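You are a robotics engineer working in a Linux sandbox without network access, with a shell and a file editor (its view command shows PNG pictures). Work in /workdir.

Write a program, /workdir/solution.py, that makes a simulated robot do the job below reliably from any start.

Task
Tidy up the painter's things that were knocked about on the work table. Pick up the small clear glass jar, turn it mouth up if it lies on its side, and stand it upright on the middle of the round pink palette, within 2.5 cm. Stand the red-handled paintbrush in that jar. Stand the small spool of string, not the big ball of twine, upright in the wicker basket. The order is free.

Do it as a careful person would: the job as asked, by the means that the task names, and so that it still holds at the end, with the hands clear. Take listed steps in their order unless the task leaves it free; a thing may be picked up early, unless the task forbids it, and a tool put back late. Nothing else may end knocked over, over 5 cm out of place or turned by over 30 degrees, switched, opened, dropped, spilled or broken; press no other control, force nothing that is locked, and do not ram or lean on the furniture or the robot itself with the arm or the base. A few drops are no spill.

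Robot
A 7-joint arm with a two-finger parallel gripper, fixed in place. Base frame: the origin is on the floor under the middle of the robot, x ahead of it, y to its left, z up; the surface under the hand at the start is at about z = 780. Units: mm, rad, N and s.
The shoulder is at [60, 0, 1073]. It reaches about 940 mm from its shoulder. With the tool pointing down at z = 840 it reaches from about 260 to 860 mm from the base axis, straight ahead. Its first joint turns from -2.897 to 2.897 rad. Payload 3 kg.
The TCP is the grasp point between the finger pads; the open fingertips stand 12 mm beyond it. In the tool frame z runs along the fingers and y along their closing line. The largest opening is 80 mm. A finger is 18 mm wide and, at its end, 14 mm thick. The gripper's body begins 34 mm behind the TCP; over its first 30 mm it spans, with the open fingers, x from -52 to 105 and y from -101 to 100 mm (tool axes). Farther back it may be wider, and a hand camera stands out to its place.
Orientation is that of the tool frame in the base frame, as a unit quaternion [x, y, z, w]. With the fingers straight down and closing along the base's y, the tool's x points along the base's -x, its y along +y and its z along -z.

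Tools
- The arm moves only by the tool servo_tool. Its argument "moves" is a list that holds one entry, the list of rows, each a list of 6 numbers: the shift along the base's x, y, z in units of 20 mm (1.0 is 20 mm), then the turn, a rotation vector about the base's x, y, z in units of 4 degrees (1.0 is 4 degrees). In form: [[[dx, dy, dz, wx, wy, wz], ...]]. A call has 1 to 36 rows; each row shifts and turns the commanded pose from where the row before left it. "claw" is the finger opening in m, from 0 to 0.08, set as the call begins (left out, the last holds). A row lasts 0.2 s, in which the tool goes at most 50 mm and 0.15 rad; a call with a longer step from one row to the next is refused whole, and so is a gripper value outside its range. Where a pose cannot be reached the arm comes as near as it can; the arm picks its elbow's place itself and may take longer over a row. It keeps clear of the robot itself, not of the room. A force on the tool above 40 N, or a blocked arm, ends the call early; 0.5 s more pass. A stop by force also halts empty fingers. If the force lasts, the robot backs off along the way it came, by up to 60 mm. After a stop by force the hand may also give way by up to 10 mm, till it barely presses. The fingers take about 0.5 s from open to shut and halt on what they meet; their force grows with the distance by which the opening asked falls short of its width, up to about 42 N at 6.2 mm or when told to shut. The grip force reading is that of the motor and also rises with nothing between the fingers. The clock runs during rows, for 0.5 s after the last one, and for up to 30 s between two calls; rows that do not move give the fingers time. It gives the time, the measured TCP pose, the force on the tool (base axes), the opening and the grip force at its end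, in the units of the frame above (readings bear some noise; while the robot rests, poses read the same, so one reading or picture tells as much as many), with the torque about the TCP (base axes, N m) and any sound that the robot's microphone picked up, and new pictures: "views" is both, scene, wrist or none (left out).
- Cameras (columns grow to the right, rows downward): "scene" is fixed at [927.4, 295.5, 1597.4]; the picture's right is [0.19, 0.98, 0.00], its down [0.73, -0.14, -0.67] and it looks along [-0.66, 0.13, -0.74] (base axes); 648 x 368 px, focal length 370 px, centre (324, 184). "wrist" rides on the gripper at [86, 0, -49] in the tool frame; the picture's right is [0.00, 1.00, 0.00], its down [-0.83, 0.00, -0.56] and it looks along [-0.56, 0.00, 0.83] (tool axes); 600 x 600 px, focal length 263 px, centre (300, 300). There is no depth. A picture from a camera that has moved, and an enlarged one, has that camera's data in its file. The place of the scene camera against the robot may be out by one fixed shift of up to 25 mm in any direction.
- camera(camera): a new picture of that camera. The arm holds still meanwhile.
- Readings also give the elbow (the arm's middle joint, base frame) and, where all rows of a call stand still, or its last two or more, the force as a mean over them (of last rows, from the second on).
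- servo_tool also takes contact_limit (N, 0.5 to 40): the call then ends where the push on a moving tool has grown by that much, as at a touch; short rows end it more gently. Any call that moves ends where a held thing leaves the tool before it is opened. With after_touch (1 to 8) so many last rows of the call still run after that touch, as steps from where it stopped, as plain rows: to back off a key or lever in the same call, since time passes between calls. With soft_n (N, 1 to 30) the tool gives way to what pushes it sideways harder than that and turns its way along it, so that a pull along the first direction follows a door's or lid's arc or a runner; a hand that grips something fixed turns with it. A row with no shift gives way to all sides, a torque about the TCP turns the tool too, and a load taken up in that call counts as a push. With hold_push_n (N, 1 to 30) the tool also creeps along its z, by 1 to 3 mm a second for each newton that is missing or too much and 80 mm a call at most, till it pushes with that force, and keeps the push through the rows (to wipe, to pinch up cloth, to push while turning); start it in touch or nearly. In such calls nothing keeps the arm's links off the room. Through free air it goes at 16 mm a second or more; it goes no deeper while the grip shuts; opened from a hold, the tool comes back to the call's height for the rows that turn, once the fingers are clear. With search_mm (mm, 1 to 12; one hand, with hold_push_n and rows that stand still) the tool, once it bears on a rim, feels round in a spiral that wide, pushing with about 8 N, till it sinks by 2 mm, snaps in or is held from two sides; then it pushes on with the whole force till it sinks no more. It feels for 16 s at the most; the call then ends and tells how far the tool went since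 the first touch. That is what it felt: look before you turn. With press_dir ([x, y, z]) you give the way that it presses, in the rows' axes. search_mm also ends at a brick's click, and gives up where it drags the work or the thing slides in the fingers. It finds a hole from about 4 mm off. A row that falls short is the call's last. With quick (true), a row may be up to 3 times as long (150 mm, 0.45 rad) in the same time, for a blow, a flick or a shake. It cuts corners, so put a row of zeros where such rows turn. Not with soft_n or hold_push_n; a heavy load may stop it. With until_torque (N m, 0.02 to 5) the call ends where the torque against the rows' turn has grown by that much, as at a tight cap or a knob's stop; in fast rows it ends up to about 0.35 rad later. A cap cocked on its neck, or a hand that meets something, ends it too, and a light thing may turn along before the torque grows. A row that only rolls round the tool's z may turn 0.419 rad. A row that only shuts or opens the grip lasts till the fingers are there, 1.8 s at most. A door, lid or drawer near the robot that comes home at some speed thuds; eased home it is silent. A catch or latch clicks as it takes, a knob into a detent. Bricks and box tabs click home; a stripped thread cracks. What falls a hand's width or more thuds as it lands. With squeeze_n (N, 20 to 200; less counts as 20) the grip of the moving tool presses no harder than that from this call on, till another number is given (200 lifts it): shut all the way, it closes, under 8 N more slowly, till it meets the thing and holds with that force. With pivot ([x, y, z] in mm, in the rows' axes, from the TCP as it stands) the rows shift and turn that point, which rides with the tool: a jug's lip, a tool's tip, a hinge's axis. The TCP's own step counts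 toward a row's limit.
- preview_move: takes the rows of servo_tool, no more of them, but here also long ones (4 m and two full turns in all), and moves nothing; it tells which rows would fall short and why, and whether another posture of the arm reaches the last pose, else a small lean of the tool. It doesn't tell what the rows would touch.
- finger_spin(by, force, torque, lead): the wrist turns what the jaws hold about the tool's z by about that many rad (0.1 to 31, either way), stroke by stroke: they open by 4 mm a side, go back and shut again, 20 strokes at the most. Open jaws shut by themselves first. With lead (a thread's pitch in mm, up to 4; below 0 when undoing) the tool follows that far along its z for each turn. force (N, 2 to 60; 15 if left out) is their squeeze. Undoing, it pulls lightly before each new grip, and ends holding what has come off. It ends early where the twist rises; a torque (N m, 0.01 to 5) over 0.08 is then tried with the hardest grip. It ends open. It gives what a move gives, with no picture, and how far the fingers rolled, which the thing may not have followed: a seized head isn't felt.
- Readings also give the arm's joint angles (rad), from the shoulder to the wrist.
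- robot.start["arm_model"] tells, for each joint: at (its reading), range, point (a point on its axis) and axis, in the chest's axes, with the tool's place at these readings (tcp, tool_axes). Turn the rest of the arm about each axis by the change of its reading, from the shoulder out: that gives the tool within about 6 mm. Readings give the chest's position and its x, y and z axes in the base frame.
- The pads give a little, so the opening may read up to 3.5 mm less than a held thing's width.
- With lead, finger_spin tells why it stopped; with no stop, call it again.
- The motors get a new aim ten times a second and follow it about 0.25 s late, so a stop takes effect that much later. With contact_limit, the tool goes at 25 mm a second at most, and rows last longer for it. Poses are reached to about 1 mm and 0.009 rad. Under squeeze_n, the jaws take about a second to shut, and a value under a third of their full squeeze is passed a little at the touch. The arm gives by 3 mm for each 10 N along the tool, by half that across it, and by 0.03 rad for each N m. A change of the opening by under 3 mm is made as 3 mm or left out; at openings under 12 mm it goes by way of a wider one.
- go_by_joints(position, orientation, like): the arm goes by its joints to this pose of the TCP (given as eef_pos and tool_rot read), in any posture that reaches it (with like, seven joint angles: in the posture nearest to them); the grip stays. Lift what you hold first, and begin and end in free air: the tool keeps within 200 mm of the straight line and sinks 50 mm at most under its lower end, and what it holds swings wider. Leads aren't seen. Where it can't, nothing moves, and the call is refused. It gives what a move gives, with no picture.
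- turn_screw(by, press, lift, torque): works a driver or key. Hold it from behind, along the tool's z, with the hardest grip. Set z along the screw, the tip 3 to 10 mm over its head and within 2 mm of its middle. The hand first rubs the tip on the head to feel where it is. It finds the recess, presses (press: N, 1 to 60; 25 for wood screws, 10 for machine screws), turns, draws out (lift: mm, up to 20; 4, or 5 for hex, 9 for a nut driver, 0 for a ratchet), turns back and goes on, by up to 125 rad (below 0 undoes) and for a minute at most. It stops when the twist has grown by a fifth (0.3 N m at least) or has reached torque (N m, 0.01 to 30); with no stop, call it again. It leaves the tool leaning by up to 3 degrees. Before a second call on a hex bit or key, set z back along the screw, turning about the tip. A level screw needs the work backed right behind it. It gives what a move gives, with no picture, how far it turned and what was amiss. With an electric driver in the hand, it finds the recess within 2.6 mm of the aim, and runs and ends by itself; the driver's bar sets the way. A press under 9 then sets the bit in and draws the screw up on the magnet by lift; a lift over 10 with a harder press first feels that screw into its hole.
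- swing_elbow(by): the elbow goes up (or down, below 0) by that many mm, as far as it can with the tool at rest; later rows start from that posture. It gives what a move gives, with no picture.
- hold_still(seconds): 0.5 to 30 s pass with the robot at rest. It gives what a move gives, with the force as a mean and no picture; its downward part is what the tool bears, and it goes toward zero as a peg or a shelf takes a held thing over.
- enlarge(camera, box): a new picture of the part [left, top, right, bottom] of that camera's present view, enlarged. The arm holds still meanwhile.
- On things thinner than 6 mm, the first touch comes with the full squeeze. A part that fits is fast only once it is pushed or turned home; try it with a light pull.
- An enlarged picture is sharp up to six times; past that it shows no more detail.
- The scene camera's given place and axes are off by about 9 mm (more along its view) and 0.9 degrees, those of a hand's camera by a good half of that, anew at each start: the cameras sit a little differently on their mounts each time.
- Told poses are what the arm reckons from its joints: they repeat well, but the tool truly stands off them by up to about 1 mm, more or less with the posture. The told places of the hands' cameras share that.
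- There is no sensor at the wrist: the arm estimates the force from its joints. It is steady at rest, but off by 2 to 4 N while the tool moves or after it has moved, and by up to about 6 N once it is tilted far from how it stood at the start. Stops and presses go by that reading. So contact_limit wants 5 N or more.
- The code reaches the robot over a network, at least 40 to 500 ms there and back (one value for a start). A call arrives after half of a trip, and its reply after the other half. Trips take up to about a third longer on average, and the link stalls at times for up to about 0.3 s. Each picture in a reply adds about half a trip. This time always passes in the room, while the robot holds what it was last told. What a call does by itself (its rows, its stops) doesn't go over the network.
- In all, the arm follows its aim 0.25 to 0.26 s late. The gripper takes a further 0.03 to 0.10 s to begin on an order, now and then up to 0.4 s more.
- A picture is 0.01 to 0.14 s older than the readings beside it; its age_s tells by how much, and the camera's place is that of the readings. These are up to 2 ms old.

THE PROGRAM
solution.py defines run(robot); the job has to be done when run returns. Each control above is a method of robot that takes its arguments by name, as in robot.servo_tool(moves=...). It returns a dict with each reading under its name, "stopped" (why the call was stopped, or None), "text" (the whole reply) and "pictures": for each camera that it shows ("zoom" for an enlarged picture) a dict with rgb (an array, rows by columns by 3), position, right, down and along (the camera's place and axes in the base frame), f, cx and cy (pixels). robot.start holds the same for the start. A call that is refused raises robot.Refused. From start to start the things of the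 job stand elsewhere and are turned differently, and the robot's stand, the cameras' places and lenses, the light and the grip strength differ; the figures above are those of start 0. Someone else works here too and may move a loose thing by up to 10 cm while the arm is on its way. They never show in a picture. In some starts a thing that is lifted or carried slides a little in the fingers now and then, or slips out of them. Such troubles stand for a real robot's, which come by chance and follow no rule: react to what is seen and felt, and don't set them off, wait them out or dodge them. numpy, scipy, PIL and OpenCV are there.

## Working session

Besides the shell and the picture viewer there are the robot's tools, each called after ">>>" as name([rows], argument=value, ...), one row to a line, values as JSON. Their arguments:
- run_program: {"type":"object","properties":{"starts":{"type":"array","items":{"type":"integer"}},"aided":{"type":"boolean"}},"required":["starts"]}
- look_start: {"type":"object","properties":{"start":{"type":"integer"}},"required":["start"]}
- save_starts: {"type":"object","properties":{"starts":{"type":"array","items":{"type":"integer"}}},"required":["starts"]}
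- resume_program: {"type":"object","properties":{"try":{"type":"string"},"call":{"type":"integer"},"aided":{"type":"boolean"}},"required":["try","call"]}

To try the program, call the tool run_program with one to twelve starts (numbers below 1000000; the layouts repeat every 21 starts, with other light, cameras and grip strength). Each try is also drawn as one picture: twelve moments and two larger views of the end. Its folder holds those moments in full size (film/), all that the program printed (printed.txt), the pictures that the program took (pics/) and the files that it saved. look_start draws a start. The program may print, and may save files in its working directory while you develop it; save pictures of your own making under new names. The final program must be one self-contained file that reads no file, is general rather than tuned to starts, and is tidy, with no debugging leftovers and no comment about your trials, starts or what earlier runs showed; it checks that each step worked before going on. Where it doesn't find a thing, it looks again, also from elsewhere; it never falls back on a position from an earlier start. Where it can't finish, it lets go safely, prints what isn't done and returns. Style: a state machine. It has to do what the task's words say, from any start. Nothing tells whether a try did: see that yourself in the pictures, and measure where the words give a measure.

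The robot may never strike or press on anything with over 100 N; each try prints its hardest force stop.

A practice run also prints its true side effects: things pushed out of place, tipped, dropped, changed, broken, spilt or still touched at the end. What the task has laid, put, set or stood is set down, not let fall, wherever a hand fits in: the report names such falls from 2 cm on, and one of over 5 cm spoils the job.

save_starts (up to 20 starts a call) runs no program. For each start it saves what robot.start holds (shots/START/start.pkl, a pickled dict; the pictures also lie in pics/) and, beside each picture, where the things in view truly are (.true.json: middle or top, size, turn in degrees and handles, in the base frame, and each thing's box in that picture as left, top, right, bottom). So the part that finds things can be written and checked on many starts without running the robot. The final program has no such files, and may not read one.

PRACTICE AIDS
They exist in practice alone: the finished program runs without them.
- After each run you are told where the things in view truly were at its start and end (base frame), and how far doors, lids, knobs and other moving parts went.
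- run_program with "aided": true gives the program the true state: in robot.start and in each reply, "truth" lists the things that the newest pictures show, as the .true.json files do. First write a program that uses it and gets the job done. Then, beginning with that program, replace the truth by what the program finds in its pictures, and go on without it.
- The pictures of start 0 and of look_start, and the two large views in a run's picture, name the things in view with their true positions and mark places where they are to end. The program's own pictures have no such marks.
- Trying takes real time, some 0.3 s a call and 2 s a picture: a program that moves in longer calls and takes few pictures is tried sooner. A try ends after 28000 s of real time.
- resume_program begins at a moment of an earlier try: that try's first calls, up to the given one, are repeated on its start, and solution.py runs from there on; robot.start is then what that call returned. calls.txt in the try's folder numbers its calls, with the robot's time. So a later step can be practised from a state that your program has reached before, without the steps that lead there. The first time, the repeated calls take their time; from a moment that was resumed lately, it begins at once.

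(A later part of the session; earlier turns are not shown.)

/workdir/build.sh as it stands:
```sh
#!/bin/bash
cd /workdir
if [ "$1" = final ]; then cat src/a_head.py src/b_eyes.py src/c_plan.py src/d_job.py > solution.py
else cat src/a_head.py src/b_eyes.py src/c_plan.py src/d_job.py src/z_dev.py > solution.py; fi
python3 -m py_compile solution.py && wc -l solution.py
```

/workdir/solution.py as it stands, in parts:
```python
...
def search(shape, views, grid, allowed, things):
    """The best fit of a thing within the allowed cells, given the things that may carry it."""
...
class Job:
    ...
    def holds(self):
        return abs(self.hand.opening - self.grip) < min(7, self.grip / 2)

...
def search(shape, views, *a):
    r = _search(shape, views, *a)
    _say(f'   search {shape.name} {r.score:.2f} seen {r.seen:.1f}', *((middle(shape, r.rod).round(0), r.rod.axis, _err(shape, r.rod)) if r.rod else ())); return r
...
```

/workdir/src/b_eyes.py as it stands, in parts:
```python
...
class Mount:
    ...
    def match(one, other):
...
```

>>> run_program(starts=[69,70,71,73,74,75], aided=true)

```text
start 69: the program ran to its end; ended at 314 s after 123 calls; force stops 0; side effects: none; picture: runs/030_start69/film.png
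truly, at the start (base frame, mm): brush jar middle [499.0, -64.0, 811.0], turned 175.0 degrees; round palette middle [523.0, 79.0, 786.0], turned 3.0 degrees; string spool middle [462.0, 307.0, 818.0], turned 175.0 degrees; wicker basket top [965.0, 14.0, 786.0], turned -2.0 degrees; wash brush middle [369.0, -14.0, 786.0], turned -110.0 degrees; wash brush jar top [498.0, -103.0, 810.0], turned 175.0 degrees; twine ball middle [490.0, -186.0, 829.0], turned 90.0 degrees
truly, at the end (base frame, mm): brush jar middle [523.0, 80.0, 834.0], turned 163.0 degrees; round palette middle [523.0, 79.0, 786.0], turned 3.0 degrees; string spool middle [932.0, 14.0, 824.0], turned 169.0 degrees; wicker basket top [965.0, 14.0, 786.0], turned -2.0 degrees; wash brush middle [528.0, 53.0, 887.0], turned -82.0 degrees; wash brush jar top [523.0, 80.0, 796.0], turned 163.0 degrees; card set middle [605.0, 383.0, 828.0], turned 117.0 degrees; card set middle [599.0, 387.0, 825.0], turned 112.0 degrees; card set middle [595.0, 386.0, 822.0], turned 120.0 degrees; card set middle [590.0, 388.0, 819.0], turned 108.0 degrees; card set middle [588.0, 393.0, 816.0], turned 116.0 degrees; twine offcut middle [410.0, 454.0, 782.0]; paperback book middle [593.0, 365.0, 797.0], turned 110.0 degrees; class timetable middle [643.0, 382.0, 808.0], its own corners [[741.0, 330.0, 791.0], [677.0, 488.0, 789.0], [542.0, 433.0, 814.0], [606.0, 276.0, 814.0]], 100% lying open
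truly, parts that move: stickered laptop lid turns from 0 (shut) to 135 (open) degrees: 107 at the start, 107 to 107 on the way, 107 at the end
Done.

start 70: the program ran to its end; ended at 243 s after 121 calls; force stops 0; side effects: none; picture: runs/030_start70/film.png
truly, at the start (base frame, mm): brush jar middle [499.0, -14.0, 811.0], turned 175.0 degrees; round palette middle [602.0, 83.0, 786.0], turned -134.0 degrees; string spool middle [365.0, 336.0, 818.0], turned 11.0 degrees; wicker basket top [895.0, 5.0, 786.0], turned 96.0 degrees; wash brush middle [348.0, 209.0, 786.0], turned -148.0 degrees; wash brush jar top [498.0, -53.0, 810.0], turned 175.0 degrees; twine ball middle [490.0, -136.0, 829.0], turned 90.0 degrees
truly, at the end (base frame, mm): brush jar middle [602.0, 84.0, 834.0], turned 101.0 degrees; round palette middle [602.0, 83.0, 786.0], turned -134.0 degrees; string spool middle [896.0, 6.0, 824.0], turned 38.0 degrees; wicker basket top [895.0, 5.0, 786.0], turned 96.0 degrees; wash brush middle [600.0, 85.0, 896.0], turned 86.0 degrees; wash brush jar top [602.0, 84.0, 796.0], turned 101.0 degrees; card set middle [605.0, 433.0, 828.0], turned 117.0 degrees; card set middle [599.0, 437.0, 825.0], turned 112.0 degrees; card set middle [595.0, 436.0, 822.0], turned 120.0 degrees; card set middle [590.0, 438.0, 819.0], turned 108.0 degrees; card set middle [588.0, 443.0, 816.0], turned 116.0 degrees; paperback book middle [593.0, 415.0, 797.0], turned 110.0 degrees; twine offcut middle [410.0, 504.0, 782.0]; class timetable middle [643.0, 432.0, 808.0], its own corners [[741.0, 380.0, 791.0], [677.0, 538.0, 789.0], [542.0, 483.0, 814.0], [606.0, 326.0, 814.0]], 100% lying open
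truly, parts that move: stickered laptop lid turns from 0 (shut) to 135 (open) degrees: 107 at the start, 107 to 107 on the way, 107 at the end
Done.

start 71: the program ran to its end; ended at 286 s after 122 calls; force stops 0; side effects: none; picture: runs/030_start71/film.png
truly, at the start (base frame, mm): brush jar middle [434.0, 414.0, 811.0], turned -140.0 degrees; round palette middle [356.0, 509.0, 786.0], turned 142.0 degrees; string spool middle [209.0, 386.0, 818.0], turned -177.0 degrees; wicker basket top [654.0, 607.0, 786.0], turned 115.0 degrees; wash brush middle [83.0, 510.0, 786.0], turned 121.0 degrees; wash brush jar top [461.0, 386.0, 810.0], turned -140.0 degrees
truly, at the end (base frame, mm): brush jar middle [356.0, 510.0, 834.0], turned -163.0 degrees; round palette middle [356.0, 509.0, 786.0], turned 142.0 degrees; string spool middle [654.0, 609.0, 824.0], turned -81.0 degrees; wicker basket top [654.0, 607.0, 786.0], turned 115.0 degrees; wash brush middle [355.0, 511.0, 896.0], turned -20.0 degrees; wash brush jar top [356.0, 510.0, 796.0], turned -163.0 degrees
truly, parts that move: stickered laptop lid turns from 0 (shut) to 135 (open) degrees: 107 at the start, 107 to 107 on the way, 107 at the end
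Done.

start 73: the program ran to its end; ended at 255 s after 122 calls; force stops 0; side effects: none; picture: runs/030_start73/film.png
truly, at the start (base frame, mm): brush jar middle [344.0, 292.0, 811.0], turned 64.0 degrees; round palette middle [354.0, 519.0, 786.0], turned 0.0 degrees; string spool middle [125.0, 614.0, 818.0], turned -23.0 degrees; wicker basket top [538.0, 696.0, 786.0], turned -45.0 degrees; wash brush middle [35.0, 537.0, 786.0], turned 134.0 degrees; wash brush jar top [379.0, 277.0, 810.0], turned 64.0 degrees; twine ball middle [474.0, 290.0, 829.0], turned 135.0 degrees
truly, at the end (base frame, mm): brush jar middle [354.0, 519.0, 834.0], turned -14.0 degrees; round palette middle [354.0, 519.0, 786.0], turned 0.0 degrees; string spool middle [539.0, 700.0, 824.0], turned -37.0 degrees; wicker basket top [538.0, 697.0, 786.0], turned -45.0 degrees; wash brush middle [372.0, 500.0, 887.0], turned -46.0 degrees; wash brush jar top [354.0, 519.0, 796.0], turned -14.0 degrees; twine ball middle [474.0, 290.0, 829.0], turned 135.0 degrees
truly, parts that move: stickered laptop lid turns from 0 (shut) to 135 (open) degrees: 107 at the start, 107 to 107 on the way, 107 at the end
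Done.

start 74: the program ran to its end; ended at 275 s after 119 calls; force stops 0; side effects: none; picture: runs/030_start74/film.png
truly, at the start (base frame, mm): brush jar middle [527.0, 313.0, 823.0], turned 135.0 degrees; round palette middle [397.0, 476.0, 786.0], turned 15.0 degrees; string spool middle [74.0, 465.0, 818.0], turned 20.0 degrees; wicker basket top [679.0, 584.0, 786.0], turned 167.0 degrees; wash brush middle [246.0, 455.0, 786.0], turned -175.0 degrees; wash brush jar top [527.0, 313.0, 784.0], turned 135.0 degrees; twine offcut middle [75.0, 646.0, 782.0]; card set middle [249.0, 727.0, 819.0], turned 153.0 degrees; card set middle [254.0, 729.0, 822.0], turned 165.0 degrees; card set middle [256.0, 732.0, 825.0], turned 157.0 degrees; card set middle [244.0, 729.0, 816.0], turned 161.0 degrees; card set middle [264.0, 734.0, 828.0], turned 162.0 degrees; paperback book middle [268.0, 712.0, 797.0], turned 155.0 degrees; class timetable middle [291.0, 760.0, 808.0], its own corners [[397.0, 793.0, 791.0], [240.0, 859.0, 789.0], [183.0, 725.0, 814.0], [340.0, 659.0, 814.0]], 100% lying open
truly, at the end (base frame, mm): brush jar middle [395.0, 477.0, 834.0], turned 171.0 degrees; round palette middle [397.0, 476.0, 786.0], turned 15.0 degrees; string spool middle [678.0, 585.0, 824.0], turned 35.0 degrees; wicker basket top [679.0, 584.0, 786.0], turned 167.0 degrees; wash brush middle [397.0, 476.0, 896.0], turned 105.0 degrees; wash brush jar top [395.0, 477.0, 796.0], turned 171.0 degrees; twine offcut middle [75.0, 646.0, 782.0]
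truly, parts that move: stickered laptop lid turns from 0 (shut) to 135 (open) degrees: 107 at the start, 107 to 107 on the way, 107 at the end
Done.

start 75: the program ran to its end; ended at 269 s after 121 calls; force stops 0; side effects: none; picture: runs/030_start75/film.png
truly, at the start (base frame, mm): brush jar middle [499.0, 186.0, 811.0], turned 175.0 degrees; round palette middle [474.0, 406.0, 786.0], turned -65.0 degrees; string spool middle [433.0, 647.0, 818.0], turned -76.0 degrees; wicker basket top [919.0, 166.0, 786.0], turned 160.0 degrees; wash brush middle [332.0, 442.0, 786.0], turned -107.0 degrees; wash brush jar top [498.0, 147.0, 810.0], turned 175.0 degrees; twine ball middle [490.0, 64.0, 829.0], turned 90.0 degrees
truly, at the end (base frame, mm): brush jar middle [473.0, 406.0, 834.0], turned 105.0 degrees; round palette middle [474.0, 406.0, 786.0], turned -65.0 degrees; string spool middle [918.0, 169.0, 824.0], turned -80.0 degrees; wicker basket top [919.0, 166.0, 786.0], turned 160.0 degrees; wash brush middle [472.0, 406.0, 896.0], turned -72.0 degrees; wash brush jar top [473.0, 406.0, 796.0], turned 105.0 degrees
truly, parts that move: stickered laptop lid turns from 0 (shut) to 135 (open) degrees: 107 at the start, 107 to 107 on the way, 107 at the end
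Done.
```

```bash
cd /workdir && ls runs | tail -6; dev/sum.sh 030_start | grep -v "search basket" | cut -c1-200
```

```text
030_start69
030_start70
030_start71
030_start73
030_start74
030_start75
===== 030_start69
PREP#24 plan cost 15.5 spool home=True g=[462. 307. 851.][352. -23.] s=[932. 14. 857.][345. -23.]
PREP#60 plan cost 3.4 jar home=True g=[499. -33. 815.][269. -36.] s=[526. 78. 864.][324. 53.]
SURV#77 JOINTS go_by_joints [0.64 -0.05 0.14 1.77 0.01 1.62 -0.01] [417.2, 355.3, 1195.5] None
PREP#94 plan cost 7.3 brush home=True g=[358. -44. 796.][70. -30.] s=[522. 70. 927.][264. 60.]
SURV#115 refit brush 0.47 seen 4.0 [527. 56. 887.] [0.05 -0.43 0.9] err [-1.02 2.87 0.09] tilt118 | tops 206 198 127 262 262
===== 030_start70
PREP#24 plan cost 6.6 spool home=True g=[364. 335. 841.][317. -17.] s=[896. 5. 847.][344. -17.]
PREP#58 plan cost 2.8 jar home=True g=[498. 14. 814.][269. -44.] s=[601. 80. 862.][263. 45.]
SURV#77 JOINTS go_by_joints [0.56 -0.05 0.18 1.77 0.01 1.61 -0.01] [431.8, 341.5, 1194.3] None
PREP#94 plan cost 6.5 brush home=True g=[324. 195. 794.][392. 0.] s=[602. 77. 922.][278. 90.] | tops 198 154 155 297 297
===== 030_start71
PREP#24 plan cost 7.4 spool home=True g=[209. 386. 836.][309. -17.] s=[654. 609. 842.][405. -17.]
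PREP#60 plan cost 3.3 jar home=True g=[412. 434. 815.][314. -36.] s=[359. 509. 864.][359. 53.]
SURV#77 JOINTS go_by_joints [1.54 -0.04 0.13 1.77 0. 1.62 -0.01] [10.3, 501.8, 1195.0] None
PREP#94 plan cost 0.2 brush home=True g=[67. 536. 796.][301. -22.] s=[360. 502. 926.][300. 68.] | tops 185 184 126 300 300
===== 030_start73
PREP#24 plan cost 6.9 spool home=True g=[125. 615. 836.][428. -17.] s=[539. 700. 842.][415. -17.]
PREP#60 plan cost 3.4 jar home=True g=[319. 303. 814.][337. -51.] s=[356. 518. 861.][315. 38.]
RELE#74 JOINTS go_by_joints [1.37 -0.3 -0.29 2.18 -0.08 1.34 0.08] [282.6, 389.8, 1139.6] None
PREP#94 plan cost 0.1 brush home=True g=[15. 559. 795.][314. -15.] s=[359. 514. 924.][315. 75.]
SURV#114 refit brush 0.19 seen 4.0 [361. 503. 895.] [-0.04 -0.21 0.98] err [-11.2 3.46 8.4] tilt118 | tops 193 183 120 299 299
===== 030_start74
PREP#24 plan cost 7.3 spool home=True g=[74. 465. 841.][373. -23.] s=[679. 585. 847.][387. -23.]
PREP#58 plan cost 3.1 jar home=True g=[527. 312. 841.][110. 0.] s=[396. 476. 853.][146. -0.]
PREP#91 plan cost 0.4 brush home=True g=[216. 453. 795.][365. -15.] s=[402. 474. 924.][339. 75.] | tops 198 105 299 299
===== 030_start75
PREP#24 plan cost 9.0 spool home=True g=[432. 647. 851.][374. -30.] s=[918. 168. 857.][370. -30.]
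PREP#58 plan cost 2.7 jar home=True g=[498. 214. 814.][270. -44.] s=[473. 404. 862.][269. 45.]
RELE#72 JOINTS go_by_joints [0.39 -0.3 0.34 2.17 0.09 1.35 -0.08] [382.1, 314.9, 1140.9] None
PREP#92 plan cost 1.4 brush home=True g=[323. 414. 795.][433. -15.] s=[481. 402. 924.][329. 75.]
SURV#112 JOINTS go_by_joints [0.7 0.15 -0. 1.51 -0. 1.48 0.] [522.4, 391.7, 1211.4] None | tops 200 122 299 300
```

View /workdir/runs/030_start73/film.png

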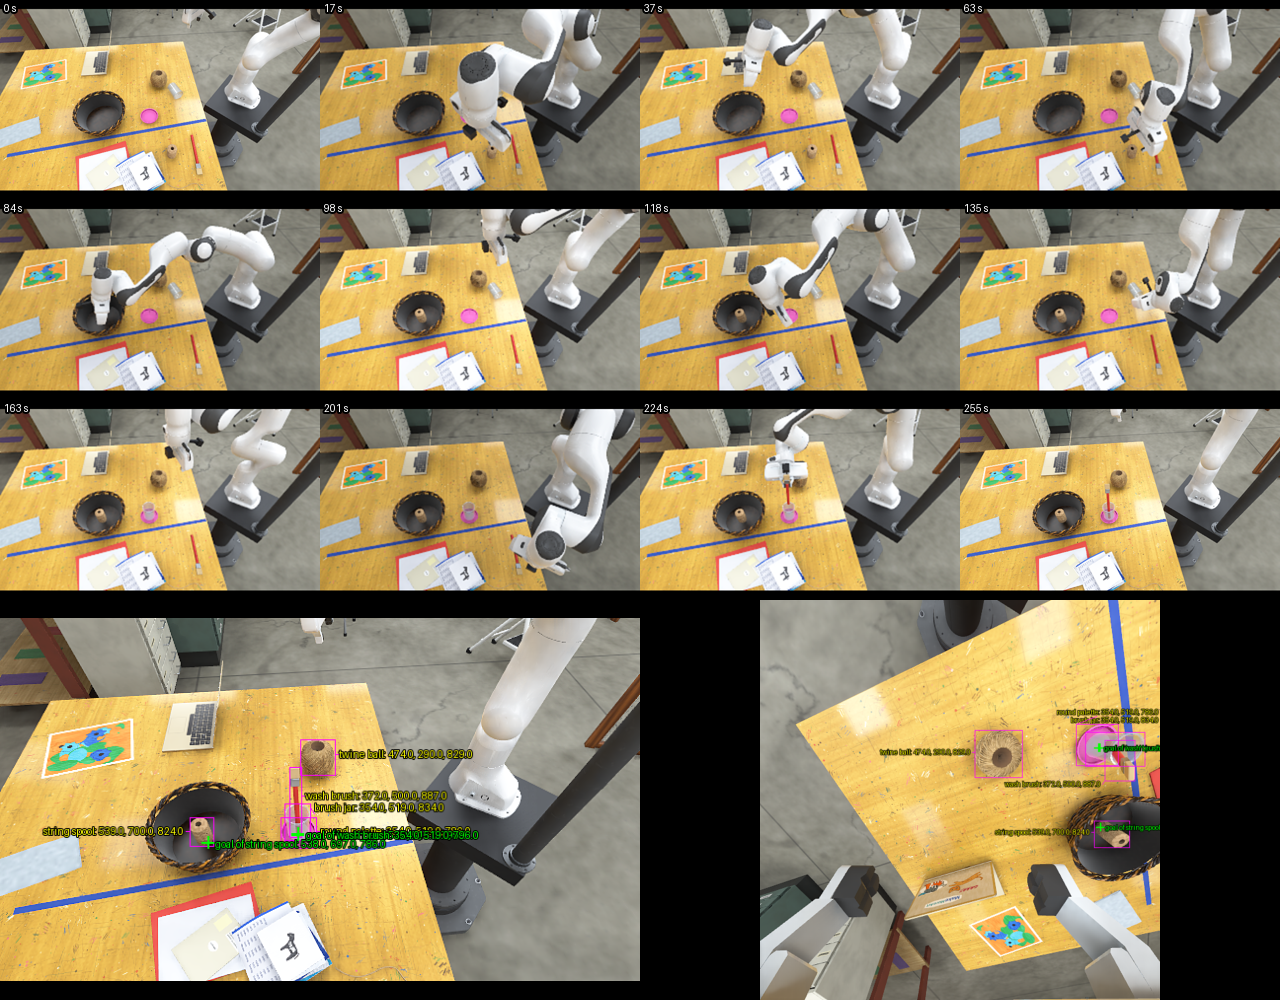

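```bash
cd /workdir
./build.sh final; python3 -m pyflakes solution.py 2>&1 | head; python3 - <<'E'
import re,ast
s=open('/workdir/solution.py').read(); t=ast.parse(s)
names=set()
for n in ast.walk(t):
    if isinstance(n,(ast.FunctionDef,ast.ClassDef)): names.add(n.name)
    if isinstance(n,ast.Name) and isinstance(n.ctx,ast.Store): names.add(n.id)
    if isinstance(n,ast.Attribute) and isinstance(n.ctx,ast.Store): names.add(n.attr)
print('used once:',[n for n in sorted(names) if len(re.findall(r'\b'+n+r'\b',s))<2])
print([l for l in s.split('\n') if re.search(r'truth|debug|start \d|pickle|open\(|TODO|print',l)])
E
./build.sh
```

```text
1779 solution.py
python3.13: No module named pyflakes
used once: ['align', 'approach', 'choose', 'clear_way', 'finish', 'inspect', 'let_go', 'prepare', 'push', 'put_back', 'recover', 'set_down', 'survey', 'unwind']
['                print(f"{state.name.lower()} was interrupted: {trouble}")', '        print("Not done: " + "; ".join(left) if left else "Done.")']
1863 solution.py
```

>>> run_program(starts=[76,77,78,79,80,81], aided=true)

```text
start 76: the program ran to its end; ended at 458 s after 200 calls; force stops 0; side effects: none; picture: runs/031_start76/film.png
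truly, at the start (base frame, mm): brush jar middle [468.0, 374.0, 811.0], turned -143.0 degrees; round palette middle [356.0, 516.0, 786.0], turned -127.0 degrees; string spool middle [114.0, 508.0, 818.0], turned -124.0 degrees; wicker basket top [648.0, 552.0, 786.0], turned -43.0 degrees; wash brush middle [370.0, 353.0, 786.0], turned -125.0 degrees; wash brush jar top [495.0, 347.0, 810.0], turned -143.0 degrees; card set middle [228.0, 769.0, 828.0], turned 162.0 degrees; card set middle [221.0, 768.0, 825.0], turned 157.0 degrees; card set middle [219.0, 764.0, 822.0], turned 165.0 degrees; card set middle [214.0, 762.0, 819.0], turned 153.0 degrees; twine ball middle [549.0, 285.0, 829.0], turned 135.0 degrees; paperback book middle [232.0, 747.0, 797.0], turned 155.0 degrees; card set middle [209.0, 764.0, 816.0], turned 161.0 degrees
truly, at the end (base frame, mm): brush jar middle [355.0, 516.0, 834.0], turned 161.0 degrees; round palette middle [356.0, 516.0, 786.0], turned -127.0 degrees; string spool middle [649.0, 553.0, 824.0], turned -161.0 degrees; wicker basket top [648.0, 552.0, 786.0], turned -42.0 degrees; wash brush middle [336.0, 534.0, 888.0], turned 138.0 degrees; wash brush jar top [355.0, 516.0, 796.0], turned 161.0 degrees
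truly, parts that move: stickered laptop lid turns from 0 (shut) to 135 (open) degrees: 107 at the start, 107 to 107 on the way, 107 at the end
carry was interrupted: stopped in row 10: the held thing left the tool; the commanded pose is now the measured one
Done.

start 77: the program ran to its end; ended at 244 s after 122 calls; force stops 0; side effects: none; picture: runs/031_start77/film.png
truly, at the start (base frame, mm): brush jar middle [505.0, 343.0, 811.0], turned -140.0 degrees; round palette middle [440.0, 532.0, 786.0], turned 144.0 degrees; string spool middle [56.0, 480.0, 818.0], turned -129.0 degrees; wicker basket top [738.0, 482.0, 786.0], turned 141.0 degrees; wash brush middle [342.0, 216.0, 786.0], turned -41.0 degrees; wash brush jar top [531.0, 315.0, 810.0], turned -140.0 degrees; twine ball middle [584.0, 250.0, 829.0], turned 135.0 degrees
truly, at the end (base frame, mm): brush jar middle [439.0, 534.0, 834.0], turned 162.0 degrees; round palette middle [440.0, 532.0, 786.0], turned 144.0 degrees; string spool middle [738.0, 482.0, 824.0], turned -125.0 degrees; wicker basket top [738.0, 482.0, 786.0], turned 141.0 degrees; wash brush middle [456.0, 513.0, 887.0], turned -52.0 degrees; wash brush jar top [439.0, 534.0, 796.0], turned 162.0 degrees; twine offcut middle [75.0, 646.0, 782.0]
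truly, parts that move: stickered laptop lid turns from 0 (shut) to 135 (open) degrees: 107 at the start, 107 to 107 on the way, 107 at the end
Done.

start 78: the program ran to its end; ended at 239 s after 121 calls; force stops 0; side effects: none; picture: runs/031_start78/film.png
truly, at the start (base frame, mm): brush jar middle [484.0, 213.0, 819.0], turned 56.0 degrees; round palette middle [465.0, 272.0, 786.0], turned -174.0 degrees; string spool middle [294.0, 403.0, 818.0], turned -159.0 degrees; wicker basket top [925.0, 237.0, 786.0], turned 40.0 degrees; wash brush middle [301.0, 181.0, 786.0], turned 61.0 degrees; wash brush jar top [485.0, 176.0, 810.0], turned 56.0 degrees; twine ball middle [490.0, 67.0, 829.0], turned 91.0 degrees; stickered laptop lid middle [805.0, -170.0, 876.0], turned to 107.0 degrees (shut 0.0, open 135.0)
truly, at the end (base frame, mm): brush jar middle [463.0, 271.0, 834.0], turned -142.0 degrees; round palette middle [465.0, 272.0, 786.0], turned -174.0 degrees; string spool middle [893.0, 229.0, 824.0], turned -144.0 degrees; wicker basket top [925.0, 237.0, 786.0], turned 40.0 degrees; wash brush middle [462.0, 270.0, 896.0], turned 88.0 degrees; wash brush jar top [463.0, 271.0, 796.0], turned -142.0 degrees
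truly, parts that move: stickered laptop lid turns from 0 (shut) to 135 (open) degrees: 107 at the start, 107 to 107 on the way, 107 at the end
Done.

start 79: the program ran to its end; ended at 245 s after 125 calls; force stops 0; side effects: none; picture: runs/031_start79/film.png
truly, at the start (base frame, mm): brush jar middle [469.0, 307.0, 811.0], turned -140.0 degrees; round palette middle [150.0, 479.0, 786.0], turned 114.0 degrees; string spool middle [6.0, 667.0, 818.0], turned 132.0 degrees; wicker basket top [750.0, 585.0, 786.0], turned -135.0 degrees; wash brush middle [221.0, 374.0, 786.0], turned 62.0 degrees; wash brush jar top [496.0, 280.0, 810.0], turned -140.0 degrees; twine ball middle [549.0, 215.0, 829.0], turned 135.0 degrees
truly, at the end (base frame, mm): brush jar middle [150.0, 480.0, 834.0], turned 172.0 degrees; round palette middle [150.0, 480.0, 786.0], turned 114.0 degrees; string spool middle [725.0, 565.0, 824.0], turned 137.0 degrees; wash brush middle [150.0, 480.0, 896.0], turned 132.0 degrees; wash brush jar top [150.0, 480.0, 796.0], turned 172.0 degrees
truly, parts that move: stickered laptop lid turns from 0 (shut) to 135 (open) degrees: 107 at the start, 107 to 107 on the way, 107 at the end
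Done.

start 80: the program ran to its end; ended at 576 s after 257 calls; force stops 0; side effects: twine spool tipped; picture: runs/031_start80/film.png
truly, at the start (base frame, mm): brush jar middle [434.0, 343.0, 811.0], turned -140.0 degrees; round palette middle [375.0, 473.0, 786.0], turned 21.0 degrees; string spool middle [325.0, 585.0, 818.0], turned -127.0 degrees; wicker basket top [614.0, 600.0, 786.0], turned -146.0 degrees; wash brush middle [65.0, 380.0, 786.0], turned -44.0 degrees; wash brush jar top [461.0, 315.0, 810.0], turned -140.0 degrees; twine ball middle [514.0, 250.0, 829.0], turned 135.0 degrees
truly, at the end (base frame, mm): brush jar middle [376.0, 472.0, 834.0], turned 179.0 degrees; round palette middle [375.0, 473.0, 786.0], turned 22.0 degrees; string spool middle [437.0, 569.0, 803.0], turned -41.0 degrees; wicker basket top [614.0, 600.0, 786.0], turned -146.0 degrees; wash brush middle [377.0, 471.0, 896.0], turned 32.0 degrees; wash brush jar top [376.0, 472.0, 796.0], turned 179.0 degrees; twine ball middle [514.0, 250.0, 829.0], turned 135.0 degrees
truly, parts that move: stickered laptop lid turns from 0 (shut) to 135 (open) degrees: 107 at the start, 107 to 107 on the way, 107 at the end
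carry was interrupted: stopped in row 9: the held thing left the tool; the commanded pose is now the measured one
Not done: the spool does not stand in the basket

start 81: the program ran to its end; ended at 247 s after 120 calls; force stops 0; side effects: none; picture: runs/031_start81/film.png
truly, at the start (base frame, mm): brush jar middle [499.0, 86.0, 811.0], turned 175.0 degrees; round palette middle [512.0, 208.0, 786.0], turned 130.0 degrees; string spool middle [402.0, 661.0, 818.0], turned -87.0 degrees; wicker basket top [873.0, 108.0, 786.0], turned -49.0 degrees; wash brush middle [281.0, 479.0, 786.0], turned -93.0 degrees; wash brush jar top [498.0, 47.0, 810.0], turned 175.0 degrees; twine offcut middle [410.0, 604.0, 782.0]
truly, at the end (base frame, mm): brush jar middle [513.0, 208.0, 834.0], turned 147.0 degrees; round palette middle [512.0, 208.0, 786.0], turned 130.0 degrees; string spool middle [874.0, 109.0, 824.0], turned -112.0 degrees; wash brush middle [514.0, 206.0, 896.0], turned 111.0 degrees; wash brush jar top [513.0, 208.0, 796.0], turned 147.0 degrees
truly, parts that move: stickered laptop lid turns from 0 (shut) to 135 (open) degrees: 107 at the start, 107 to 107 on the way, 107 at the end
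Done.
```

```bash
cd /workdir && dev/sum.sh 031_start | grep -v "search basket" | cut -c1-170
```

```text
===== 031_start76
PREP#24 plan cost 5.2 spool home=True g=[114. 508. 836.][383. -10.] s=[648. 552. 842.][387. -10.]
APPR#25 refit spool 0.01 seen 1.0 [106. 484. 818.] [0. 0. 1.] err [-74.74 36.29 0.] tilt0
PREP#45 plan cost 5.5 spool home=True g=[181. 447. 841.][359. -10.] s=[647. 551. 847.][357. -10.]
GRAS#48 hold sc 0.89 d=17 [-14. 1. 77.] -10.0 w=44.2 at [181. 447. 861.] err [-0.29 -1.17 -1.31] tilt0 mine0
PREP#75 plan cost 5.3 spool home=True g=[181. 447. 836.][374. -10.] s=[647. 550. 842.][387. -10.]
CARR#85 #86 z=918.1 w=0.0 F=[2.2, 0.4, 0.9] stopped in row 10: the held thing left the tool; the commanded pose is now the measured one
CARR#85 !! carry stopped in row 10: the held thing left the tool; the commanded pose is now the measured one
SURV#89 refit spool 0.01 seen 4.0 [195. 456. 818.] [0. 0. 1.] err [-81.28 -60.64 0.] tilt0
PREP#105 plan cost 3.0 jar home=True g=[448. 395. 814.][313. -44.] s=[358. 514. 862.][330. 45.]
PREP#138 plan cost 2.3 brush home=True g=[354. 330. 795.][415. -8.] s=[361. 512. 923.][330. 82.]
SURV#157 JOINTS go_by_joints [0.94 0.15 0.04 1.51 -0. 1.48 -0.] [400.6, 501.4, 1211.5] None
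PREP#174 plan cost 13.1 spool home=True g=[276. 516. 836.][352. -30.] s=[649. 553. 842.][357. -30.] | tops 186 122 298 298 285
===== 031_start77
PREP#24 plan cost 6.4 spool home=True g=[55. 481. 841.][390. -17.] s=[739. 483. 847.][394. -17.]
SURV#42 JOINTS go_by_joints [1.45 -0.05 0.13 1.78 0.01 1.61 -0.] [54.4, 503.8, 1195.4] None
PREP#59 plan cost 3.0 jar home=True g=[484. 364. 815.][314. -36.] s=[443. 530. 864.][324. 53.]
PREP#92 plan cost 2.2 brush home=True g=[365. 196. 796.][139. -22.] s=[445. 527. 926.][309. 68.]
RELE#110 JOINTS go_by_joints [0.7 -0.29 0.21 2.19 0.06 1.33 -0.06] [325.5, 361.5, 1138.7] None
SURV#114 refit brush -0.04 seen 3.8 [443. 526. 897.] [-0.03 -0.03 1.] err [-13.05 12.71 9.94] tilt118 | tops 190 123 300 299
===== 031_start78
PREP#24 plan cost 13.0 spool home=True g=[293. 404. 851.][344. -23.] s=[893. 229. 857.][359. -23.]
PREP#60 plan cost 3.9 jar home=True g=[483. 240. 831.][272. -29.] s=[467. 275. 862.][408. 45.]
SURV#77 JOINTS go_by_joints [1. -0.04 0.21 1.77 0.01 1.62 -0.01] [234.8, 473.2, 1195.2] None
PREP#94 plan cost 1.1 brush home=True g=[315. 208. 796.][241. -22.] s=[468. 264. 926.][303. 68.] | tops 206 198 123 301 301
===== 031_start79
PREP#24 plan cost 16.5 spool home=True g=[7. 668. 851.][379. -23.] s=[726. 565. 857.][384. -23.]
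SURV#44 JOINTS go_by_joints [1.61 -0.05 0.35 1.77 0.01 1.62 -0.01] [-137.0, 464.4, 1194.5] None
PREP#61 plan cost 3.1 jar home=True g=[450. 328. 814.][314. -44.] s=[154. 480. 862.][334. 45.]
PREP#96 plan cost 10.8 brush home=True g=[222. 375. 795.][242. -7.] s=[158. 481. 895.][364. 82.]
SURV#116 JOINTS go_by_joints [1.32 0.15 -0.05 1.51 0.01 1.48 -0.01] [238.4, 579.4, 1211.1] None | tops 206 198 220 155 270 270
===== 031_start80
PREP#24 plan cost 5.4 spool home=True g=[327. 584. 836.][424. -10.] s=[616. 599. 842.][421. -10.]
CARR#34 #35 z=945.7 w=0.0 F=[0.2, -0.4, -0.2] stopped in row 9: the held thing left the tool; the commanded pose is now the measured one
CARR#34 !! carry stopped in row 9: the held thing left the tool; the commanded pose is now the measured one
SURV#38 JOINTS go_by_joints [0.93 0.15 -0.04 1.51 0.01 1.48 0.] [442.8, 470.8, 1210.7] None
SURV#38 refit spool 0.02 seen 3.8 [332. 585. 818.] [0. 0. 1.] err [-104.93 15.54 15.] tilt90
PREP#55 no plan
PREP#55 no plan
PREP#65 no plan
PREP#65 no plan
PREP#65 JOINTS go_by_joints [0.99 -0.28 0.03 2.17 0.01 1.35 -0.01] [296.1, 382.6, 1140.3] None
PREP#76 plan cost 3.5 jar home=True g=[414. 363. 815.][315. -36.] s=[380. 470. 864.][341. 53.]
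SURV#93 JOINTS go_by_joints [1.49 -0.04 0.09 1.77 0.01 1.62 0.] [51.5, 505.0, 1194.9] None
PREP#110 plan cost 6.2 brush home=True g=[90. 358. 796.][136. -30.] s=[382. 462. 927.][296. 60.]
INSP#139 refit spool 0.49 seen 1.6 [438. 567. 804.] [0.63 0.77 0.02] err [1.34 -1.56 0.69] tilt90
INSP#139 search spool 0.48 seen 1.6 [423. 549. 806.] [-0.64 -0.76 -0.08] err [-14.33 -20.31 3.01] tilt90
SURV#147 JOINTS go_by_joints [1.45 -0.05 0.14 1.77 0. 1.62 0.01] [51.1, 505.0, 1195.6] None
INSP#156 refit spool 0.54 seen 1.6 [439. 568. 804.] [0.63 0.77 -0.01] err [1.51 -1.43 0.53] tilt90
INSP#156 search spool 0.48 seen 1.6 [423. 549. 806.] [-0.64 -0.76 -0.07] err [-14.05 -20.09 2.6] tilt90
PREP#164 no plan
PREP#164 no plan
INSP#166 refit spool 0.51 seen 1.5 [439. 569. 803.] [0.64 0.77 -0.01] err [1.75 -0.38 0.38] tilt90
INSP#166 search spool 0.33 seen 1.4 [427. 555. 818.] [-0. -0. -1.] err [-10.19 -14.08 15.] tilt90
PREP#174 no plan
PREP#174 no plan
INSP#176 refit spool 0.45 seen 1.5 [442. 573. 808.] [0.63 0.77 -0.13] err [5.43 3.93 4.69] tilt90
INSP#176 search spool 0.33 seen 1.3 [447. 578. 818.] [-0. -0. -1.] err [10.22 8.84 15.] tilt90
SURV#184 JOINTS go_by_joints [1.44 -0.05 0.14 1.77 0. 1.62 -0.] [51.5, 504.5, 1195.6] None
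INSP#193 refit spool 0.53 seen 1.6 [438. 567. 803.] [0.63 0.77 -0.] err [1.03 -1.68 0.18] tilt90
INSP#193 search spool 0.50 seen 1.6 [423. 549. 806.] [-0.65 -0.76 -0.08] err [-14.01 -19.56 2.87] tilt90
PREP#201 no plan
PREP#201 no plan
INSP#203 refit spool 0.48 seen 1.5 [438. 568. 803.] [0.64 0.77 -0.] err [0.88 -0.62 0.15] tilt90
INSP#203 search spool 0.34 seen 1.3 [446. 578. 818.] [-0. -0. -1.] err [9.25 8.96 15.] tilt90
SURV#211 JOINTS go_by_joints [1.42 -0.05 0.16 1.77 0.01 1.62 -0.01] [51.2, 504.6, 1195.2] None
INSP#220 refit spool 0.54 seen 1.5 [439. 569. 804.] [0.63 0.78 -0.03] err [2.32 -0.23 1.03] tilt90
INSP#220 search spool 0.48 seen 1.6 [423. 549. 806.] [-0.64 -0.76 -0.08] err [-14.21 -20.13 2.84] tilt90
PREP#228 no plan
PREP#228 no plan
INSP#230 refit spool 0.43 seen 1.4 [444. 575. 810.] [0.63 0.76 -0.19] err [6.61 5.59 6.87] tilt90
INSP#230 search spool 0.35 seen 1.3 [446. 578. 818.] [-0. -0. -1.] err [8.86 9.14 15.] tilt90
SURV#238 JOINTS go_by_joints [1.23 -0.05 0.35 1.77 0.02 1.62 -0.01] [50.8, 504.7, 1195.0] None
INSP#247 refit spool 0.53 seen 1.6 [439. 568. 803.] [0.63 0.77 0.] err [1.74 -1.25 0.01] tilt90
INSP#247 search spool 0.47 seen 1.6 [423. 549. 806.] [-0.64 -0.76 -0.07] err [-14.07 -20.12 2.59] tilt90
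PREP#255 no plan
PREP#255 no plan | tops 193 127 262 262
===== 031_start81
PREP#24 plan cost 5.4 spool home=True g=[401. 662. 836.][392. -10.] s=[874. 110. 842.][367. -10.]
SURV#42 refit brush 0.78 seen 2.0 [281. 480. 791.] [-0.05 -1. 0.04] err [-0.25 1.13 5.05] tilt0
PREP#58 plan cost 3.3 jar home=True g=[500. 116. 815.][270. -36.] s=[515. 206. 864.][309. 53.]
PREP#91 plan cost 1.4 brush home=True g=[279. 452. 795.][447. -15.] s=[521. 204. 924.][324. 75.]
RELE#108 JOINTS go_by_joints [0.39 -0.28 0.01 2.17 0.01 1.34 -0.01] [473.6, 178.6, 1140.9] None | tops 185 127 299 300
```

View /workdir/runs/031_start80/film.png

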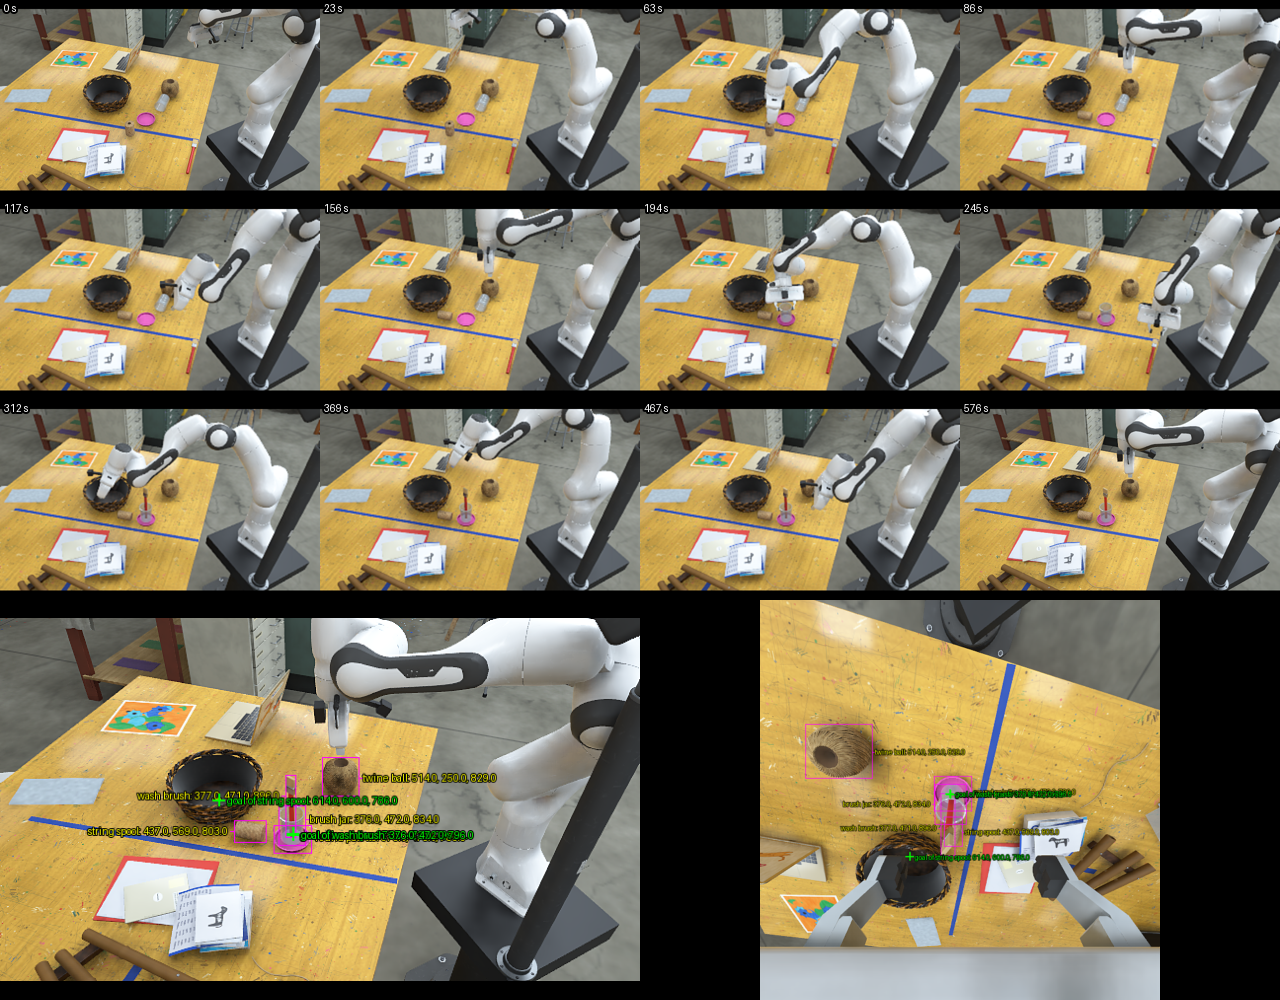

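```bash
cd /workdir && sed -n 1,75p runs/031_start80/dev.txt | grep -v "refit\|search" | cut -c1-170; sed -n 1,200p runs/031_start76/dev.txt | grep -n "spool" | sed -n 14,40p | cut -c1-150
```

```text
SURVEY #0 t=0.0 
CHOOSE #16 t=23.2 
INSPECT #16 t=23.2 spool
PREPARE #24 t=47.7 spool
   plan cost 5.4 spool home=True g=[327. 584. 836.][424. -10.] s=[616. 599. 842.][421. -10.] hold=[-9.7  0.  55.1]
APPROACH #25 t=47.7 spool
GRASP #27 t=63.1 spool
   #29 t=66.8 z=872.0 w=80.0 ff=0.0 F=[-1.2, 0.7, 1.6] q=[ 0.29  0.72  0.9   1.97 -0.91  0.69 -2.55] 
   hold sc 0.87 d=2 [-11.  -0.  93.] -10.1 w=80.0 at [323. 578. 872.] err [ 0.78 -2.03 -1.69] tilt0 mine0
   #31 t=69.5 z=835.6 w=80.0 ff=0.1 F=[-1.6, 1.5, 2.3] q=[ 0.35  0.79  0.83  1.93 -0.97  0.65 -2.51] 
   #32 t=71.7 z=835.7 w=44.4 ff=27.6 F=[-2.3, 0.1, 1.4] q=[ 0.34  0.8   0.83  1.92 -0.96  0.66 -2.52] 
   hold sc 0.91 d=2 [-10.   1.  57.] -10.0 w=44.4 at [326. 583. 856.] err [ 1.79 -1.61 -2.16] tilt0 mine0
CARRY #34 t=73.1 spool
   carry top 193
   #35 t=75.8 z=945.7 w=0.0 ff=22.1 F=[0.2, -0.4, -0.2] q=[ 0.05  0.67  1.01  1.88 -0.75  0.82 -2.83] stopped in row 9: the held thing left the tool; the commanded pose i
   !! glide stopped in row 9: the held thing left the tool; the commanded pose is now the measured one
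   !! carry stopped in row 9: the held thing left the tool; the commanded pose is now the measured one
RECOVER #35 t=75.8 spool
   #36 t=77.5 z=945.7 w=79.9 ff=0.0 F=[0.7, -0.3, 0.0] q=[ 0.05  0.67  1.01  1.88 -0.75  0.81 -2.82] 
SURVEY #38 t=86.2 spool
   JOINTS go_by_joints [ 0.93  0.15 -0.04  1.51  0.01  1.48  0.  ] [442.8, 470.8, 1210.7] None
CHOOSE #47 t=100.1 spool
INSPECT #47 t=100.1 spool
PREPARE #55 t=116.9 spool
   no plan
   no plan
CHOOSE #57 t=126.8 spool
INSPECT #57 t=126.8 spool
PREPARE #65 t=141.1 spool
   no plan
   no plan
   JOINTS go_by_joints [ 0.99 -0.28  0.03  2.17  0.01  1.35 -0.01] [296.1, 382.6, 1140.3] None
CHOOSE #68 t=156.4 spool
INSPECT #68 t=156.4 jar
PREPARE #76 t=164.8 jar
   plan cost 3.5 jar home=True g=[414. 363. 815.][315. -36.] s=[380. 470. 864.][341.  53.] hold=[55.4 -0.  45.7]
APPROACH #77 t=164.8 jar
GRASP #79 t=174.1 jar
   #81 t=177.7 z=844.0 w=79.9 ff=0.2 F=[-1.1, 1.3, 1.0] q=[ 0.99  0.37  0.01  2.23 -0.84  0.89 -0.7 ] 
   hold sc 0.91 d=0 [55.  1. 82.] 52.9 w=79.9 at [399. 377. 844.] err [ 1.02 -1.91 -0.15] tilt89 mine89
   #83 t=180.3 z=814.5 w=79.9 ff=0.1 F=[-2.1, 0.6, 0.7] q=[ 0.96  0.43 -0.02  2.23 -0.89  0.82 -0.67] 
   #84 t=182.2 z=814.5 w=62.0 ff=28.0 F=[-2.2, 0.9, 0.6] q=[ 0.96  0.43 -0.02  2.23 -0.9   0.82 -0.67] 
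30:INSPECT #37 t=83.0 spool
33:   refit spool 0.96 seen 2.0 [181. 447. 818.] [0. 0. 1.] err [-0.34 -0.6  0. ] tilt0
34:   search spool 0.96 seen 2.0 [181. 447. 818.] [0. 0. 1.] err [-0.34 -0.6  0. ] tilt0
35:PREPARE #45 t=105.8 spool
36:   plan cost 5.5 spool home=True g=[181. 447. 841.][359. -10.] s=[647. 551. 847.][357. -10.] hold=[-10.6   0.   60.1]
37:APPROACH #46 t=105.8 spool
38:   refit spool 0.93 seen 1.0 [181. 448. 818.] [0. 0. 1.] err [ 0.2 -0.47 0. ] tilt0
39:GRASP #48 t=118.5 spool
45:PUT_BACK #55 t=129.8 spool
47:RELEASE #56 t=131.8 spool
49:SURVEY #59 t=140.8 spool
54:   search spool 0.89 seen 4.0 [181. 447. 818.] [0. 0. 1.] err [-0.44 -1.23 0. ] tilt0
55:   refit spool 0.89 seen 4.0 [181. 447. 818.] [0. 0. 1.] err [-0.44 -1.23 0. ] tilt0
60:CHOOSE #67 t=152.9 spool
61:INSPECT #67 t=152.9 spool
64:   refit spool 0.91 seen 2.0 [181. 447. 818.] [0. 0. 1.] err [-0.47 -1.15 0. ] tilt0
65:   search spool 0.91 seen 2.0 [181. 447. 818.] [0. 0. 1.] err [-0.47 -1.16 0. ] tilt0
66:PREPARE #75 t=176.9 spool
67:   plan cost 5.3 spool home=True g=[181. 447. 836.][374. -10.] s=[647. 550. 842.][387. -10.] hold=[-9.7  0.  55.1]
68:APPROACH #76 t=176.9 spool
69:   refit spool 0.84 seen 1.0 [181. 447. 818.] [0. 0. 1.] err [-0.17 -0.85 0. ] tilt0
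70:GRASP #78 t=189.7 spool
76:CARRY #85 t=200.6 spool
81:RECOVER #86 t=203.9 spool
83:SURVEY #89 t=213.2 spool
88:   search spool 0.91 seen 4.0 [276. 517. 818.] [0. 0. 1.] err [ 0.05 -0.28 0. ] tilt0
89:   refit spool 0.01 seen 4.0 [195. 456. 818.] [0. 0. 1.] err [-81.28 -60.64  0. ] tilt0
```

```bash
cd /workdir && python3 - <<'E'
import re,glob,collections
hi=collections.defaultdict(list); lo=collections.defaultdict(list)
for d in sorted(glob.glob('runs/01[4-9]_*')+glob.glob('runs/0[23]*')):
    try: txt=open(d+'/dev.txt').read()
    except: continue
    st=''
    for l in txt.split('\n'):
        if re.match('[A-Z]',l): st=l[:4]
        m=re.search(r'refit (\w+) ([-\d.]+).*err \[([^\]]*)\]',l)
        if m and st in('INSP','APPR'):
            e=max(abs(float(x)) for x in m[3].split())
            (hi if e>12 else lo)[m[1]].append(float(m[2]))
for k in lo: print(k,'wrong, highest',sorted(hi[k])[-8:],'| right, lowest',sorted(lo[k])[:14],len(lo[k]))
E
cat dev/inb3.py | head -40
```

```text
basket wrong, highest [] | right, lowest [0.0, 0.85, 0.86, 0.87, 0.87, 0.87, 0.87, 0.88, 0.88, 0.88, 0.88, 0.88, 0.88, 0.88] 295
spool wrong, highest [0.0, 0.01, 0.01, 0.01, 0.03, 0.05, 0.06, 0.06] | right, lowest [0.42, 0.43, 0.45, 0.48, 0.48, 0.49, 0.51, 0.52, 0.53, 0.53, 0.54, 0.54, 0.59, 0.59] 471
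palette wrong, highest [] | right, lowest [0.62, 0.72, 0.73, 0.74, 0.75, 0.75, 0.77, 0.97, 0.99, 0.99, 1.0, 1.0, 1.0, 1.0] 70
jar wrong, highest [0.06] | right, lowest [0.49, 0.5, 0.54, 0.54, 0.57, 0.59, 0.61, 0.62, 0.63, 0.63, 0.63, 0.64, 0.64, 0.65] 194
brush wrong, highest [] | right, lowest [0.78, 0.8, 0.84, 0.85, 0.85, 0.86, 0.86, 0.86, 0.87, 0.88, 0.88, 0.89, 0.89, 0.89] 121
exec(open('/workdir/dev/rp.py').read())
for name in sys.argv[1].split(','):
    P,pose,J=cached_scene(name,0); b=P.room.things[BASKET]; az=bearing(b.foot-P.arm.shoulder)
    pose=P.arm.rest_pose(np.append(b.foot,(0,0))); J=np.array(P.arm.rest_joints(pose),float)
    J=P.arm.follow(J,np.array([[pose]*6]))[0][0,-1]
    pl=next(iter(P.pulls(pose,J)),None)
    print(name,'basket at',level_distance(b.foot,P.arm.shoulder).round(),'pull',pl and (level_distance(pl[0].grasp[:3],pl[0].setting[:3])-14).round(),end=': ')
    for r,a in [(35,0),(35,1.57),(68,0),(68,.8),(68,1.57),(68,2.3),(68,3.14)]:
        Q=Planner(P.arm,P.room.with_thing(SPOOL,Rod(b.foot+6*UP+r*level(az+a),UP)))
        p=next(iter(Q.plans(SPOOL,True,pose,J)),None); q=p or next(iter(Q.plans(SPOOL,False,pose,J)),None)
        print(f'({r},{a})', 'H' if p else 'P' if q else '-', end=' ',flush=True)
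    print()
```

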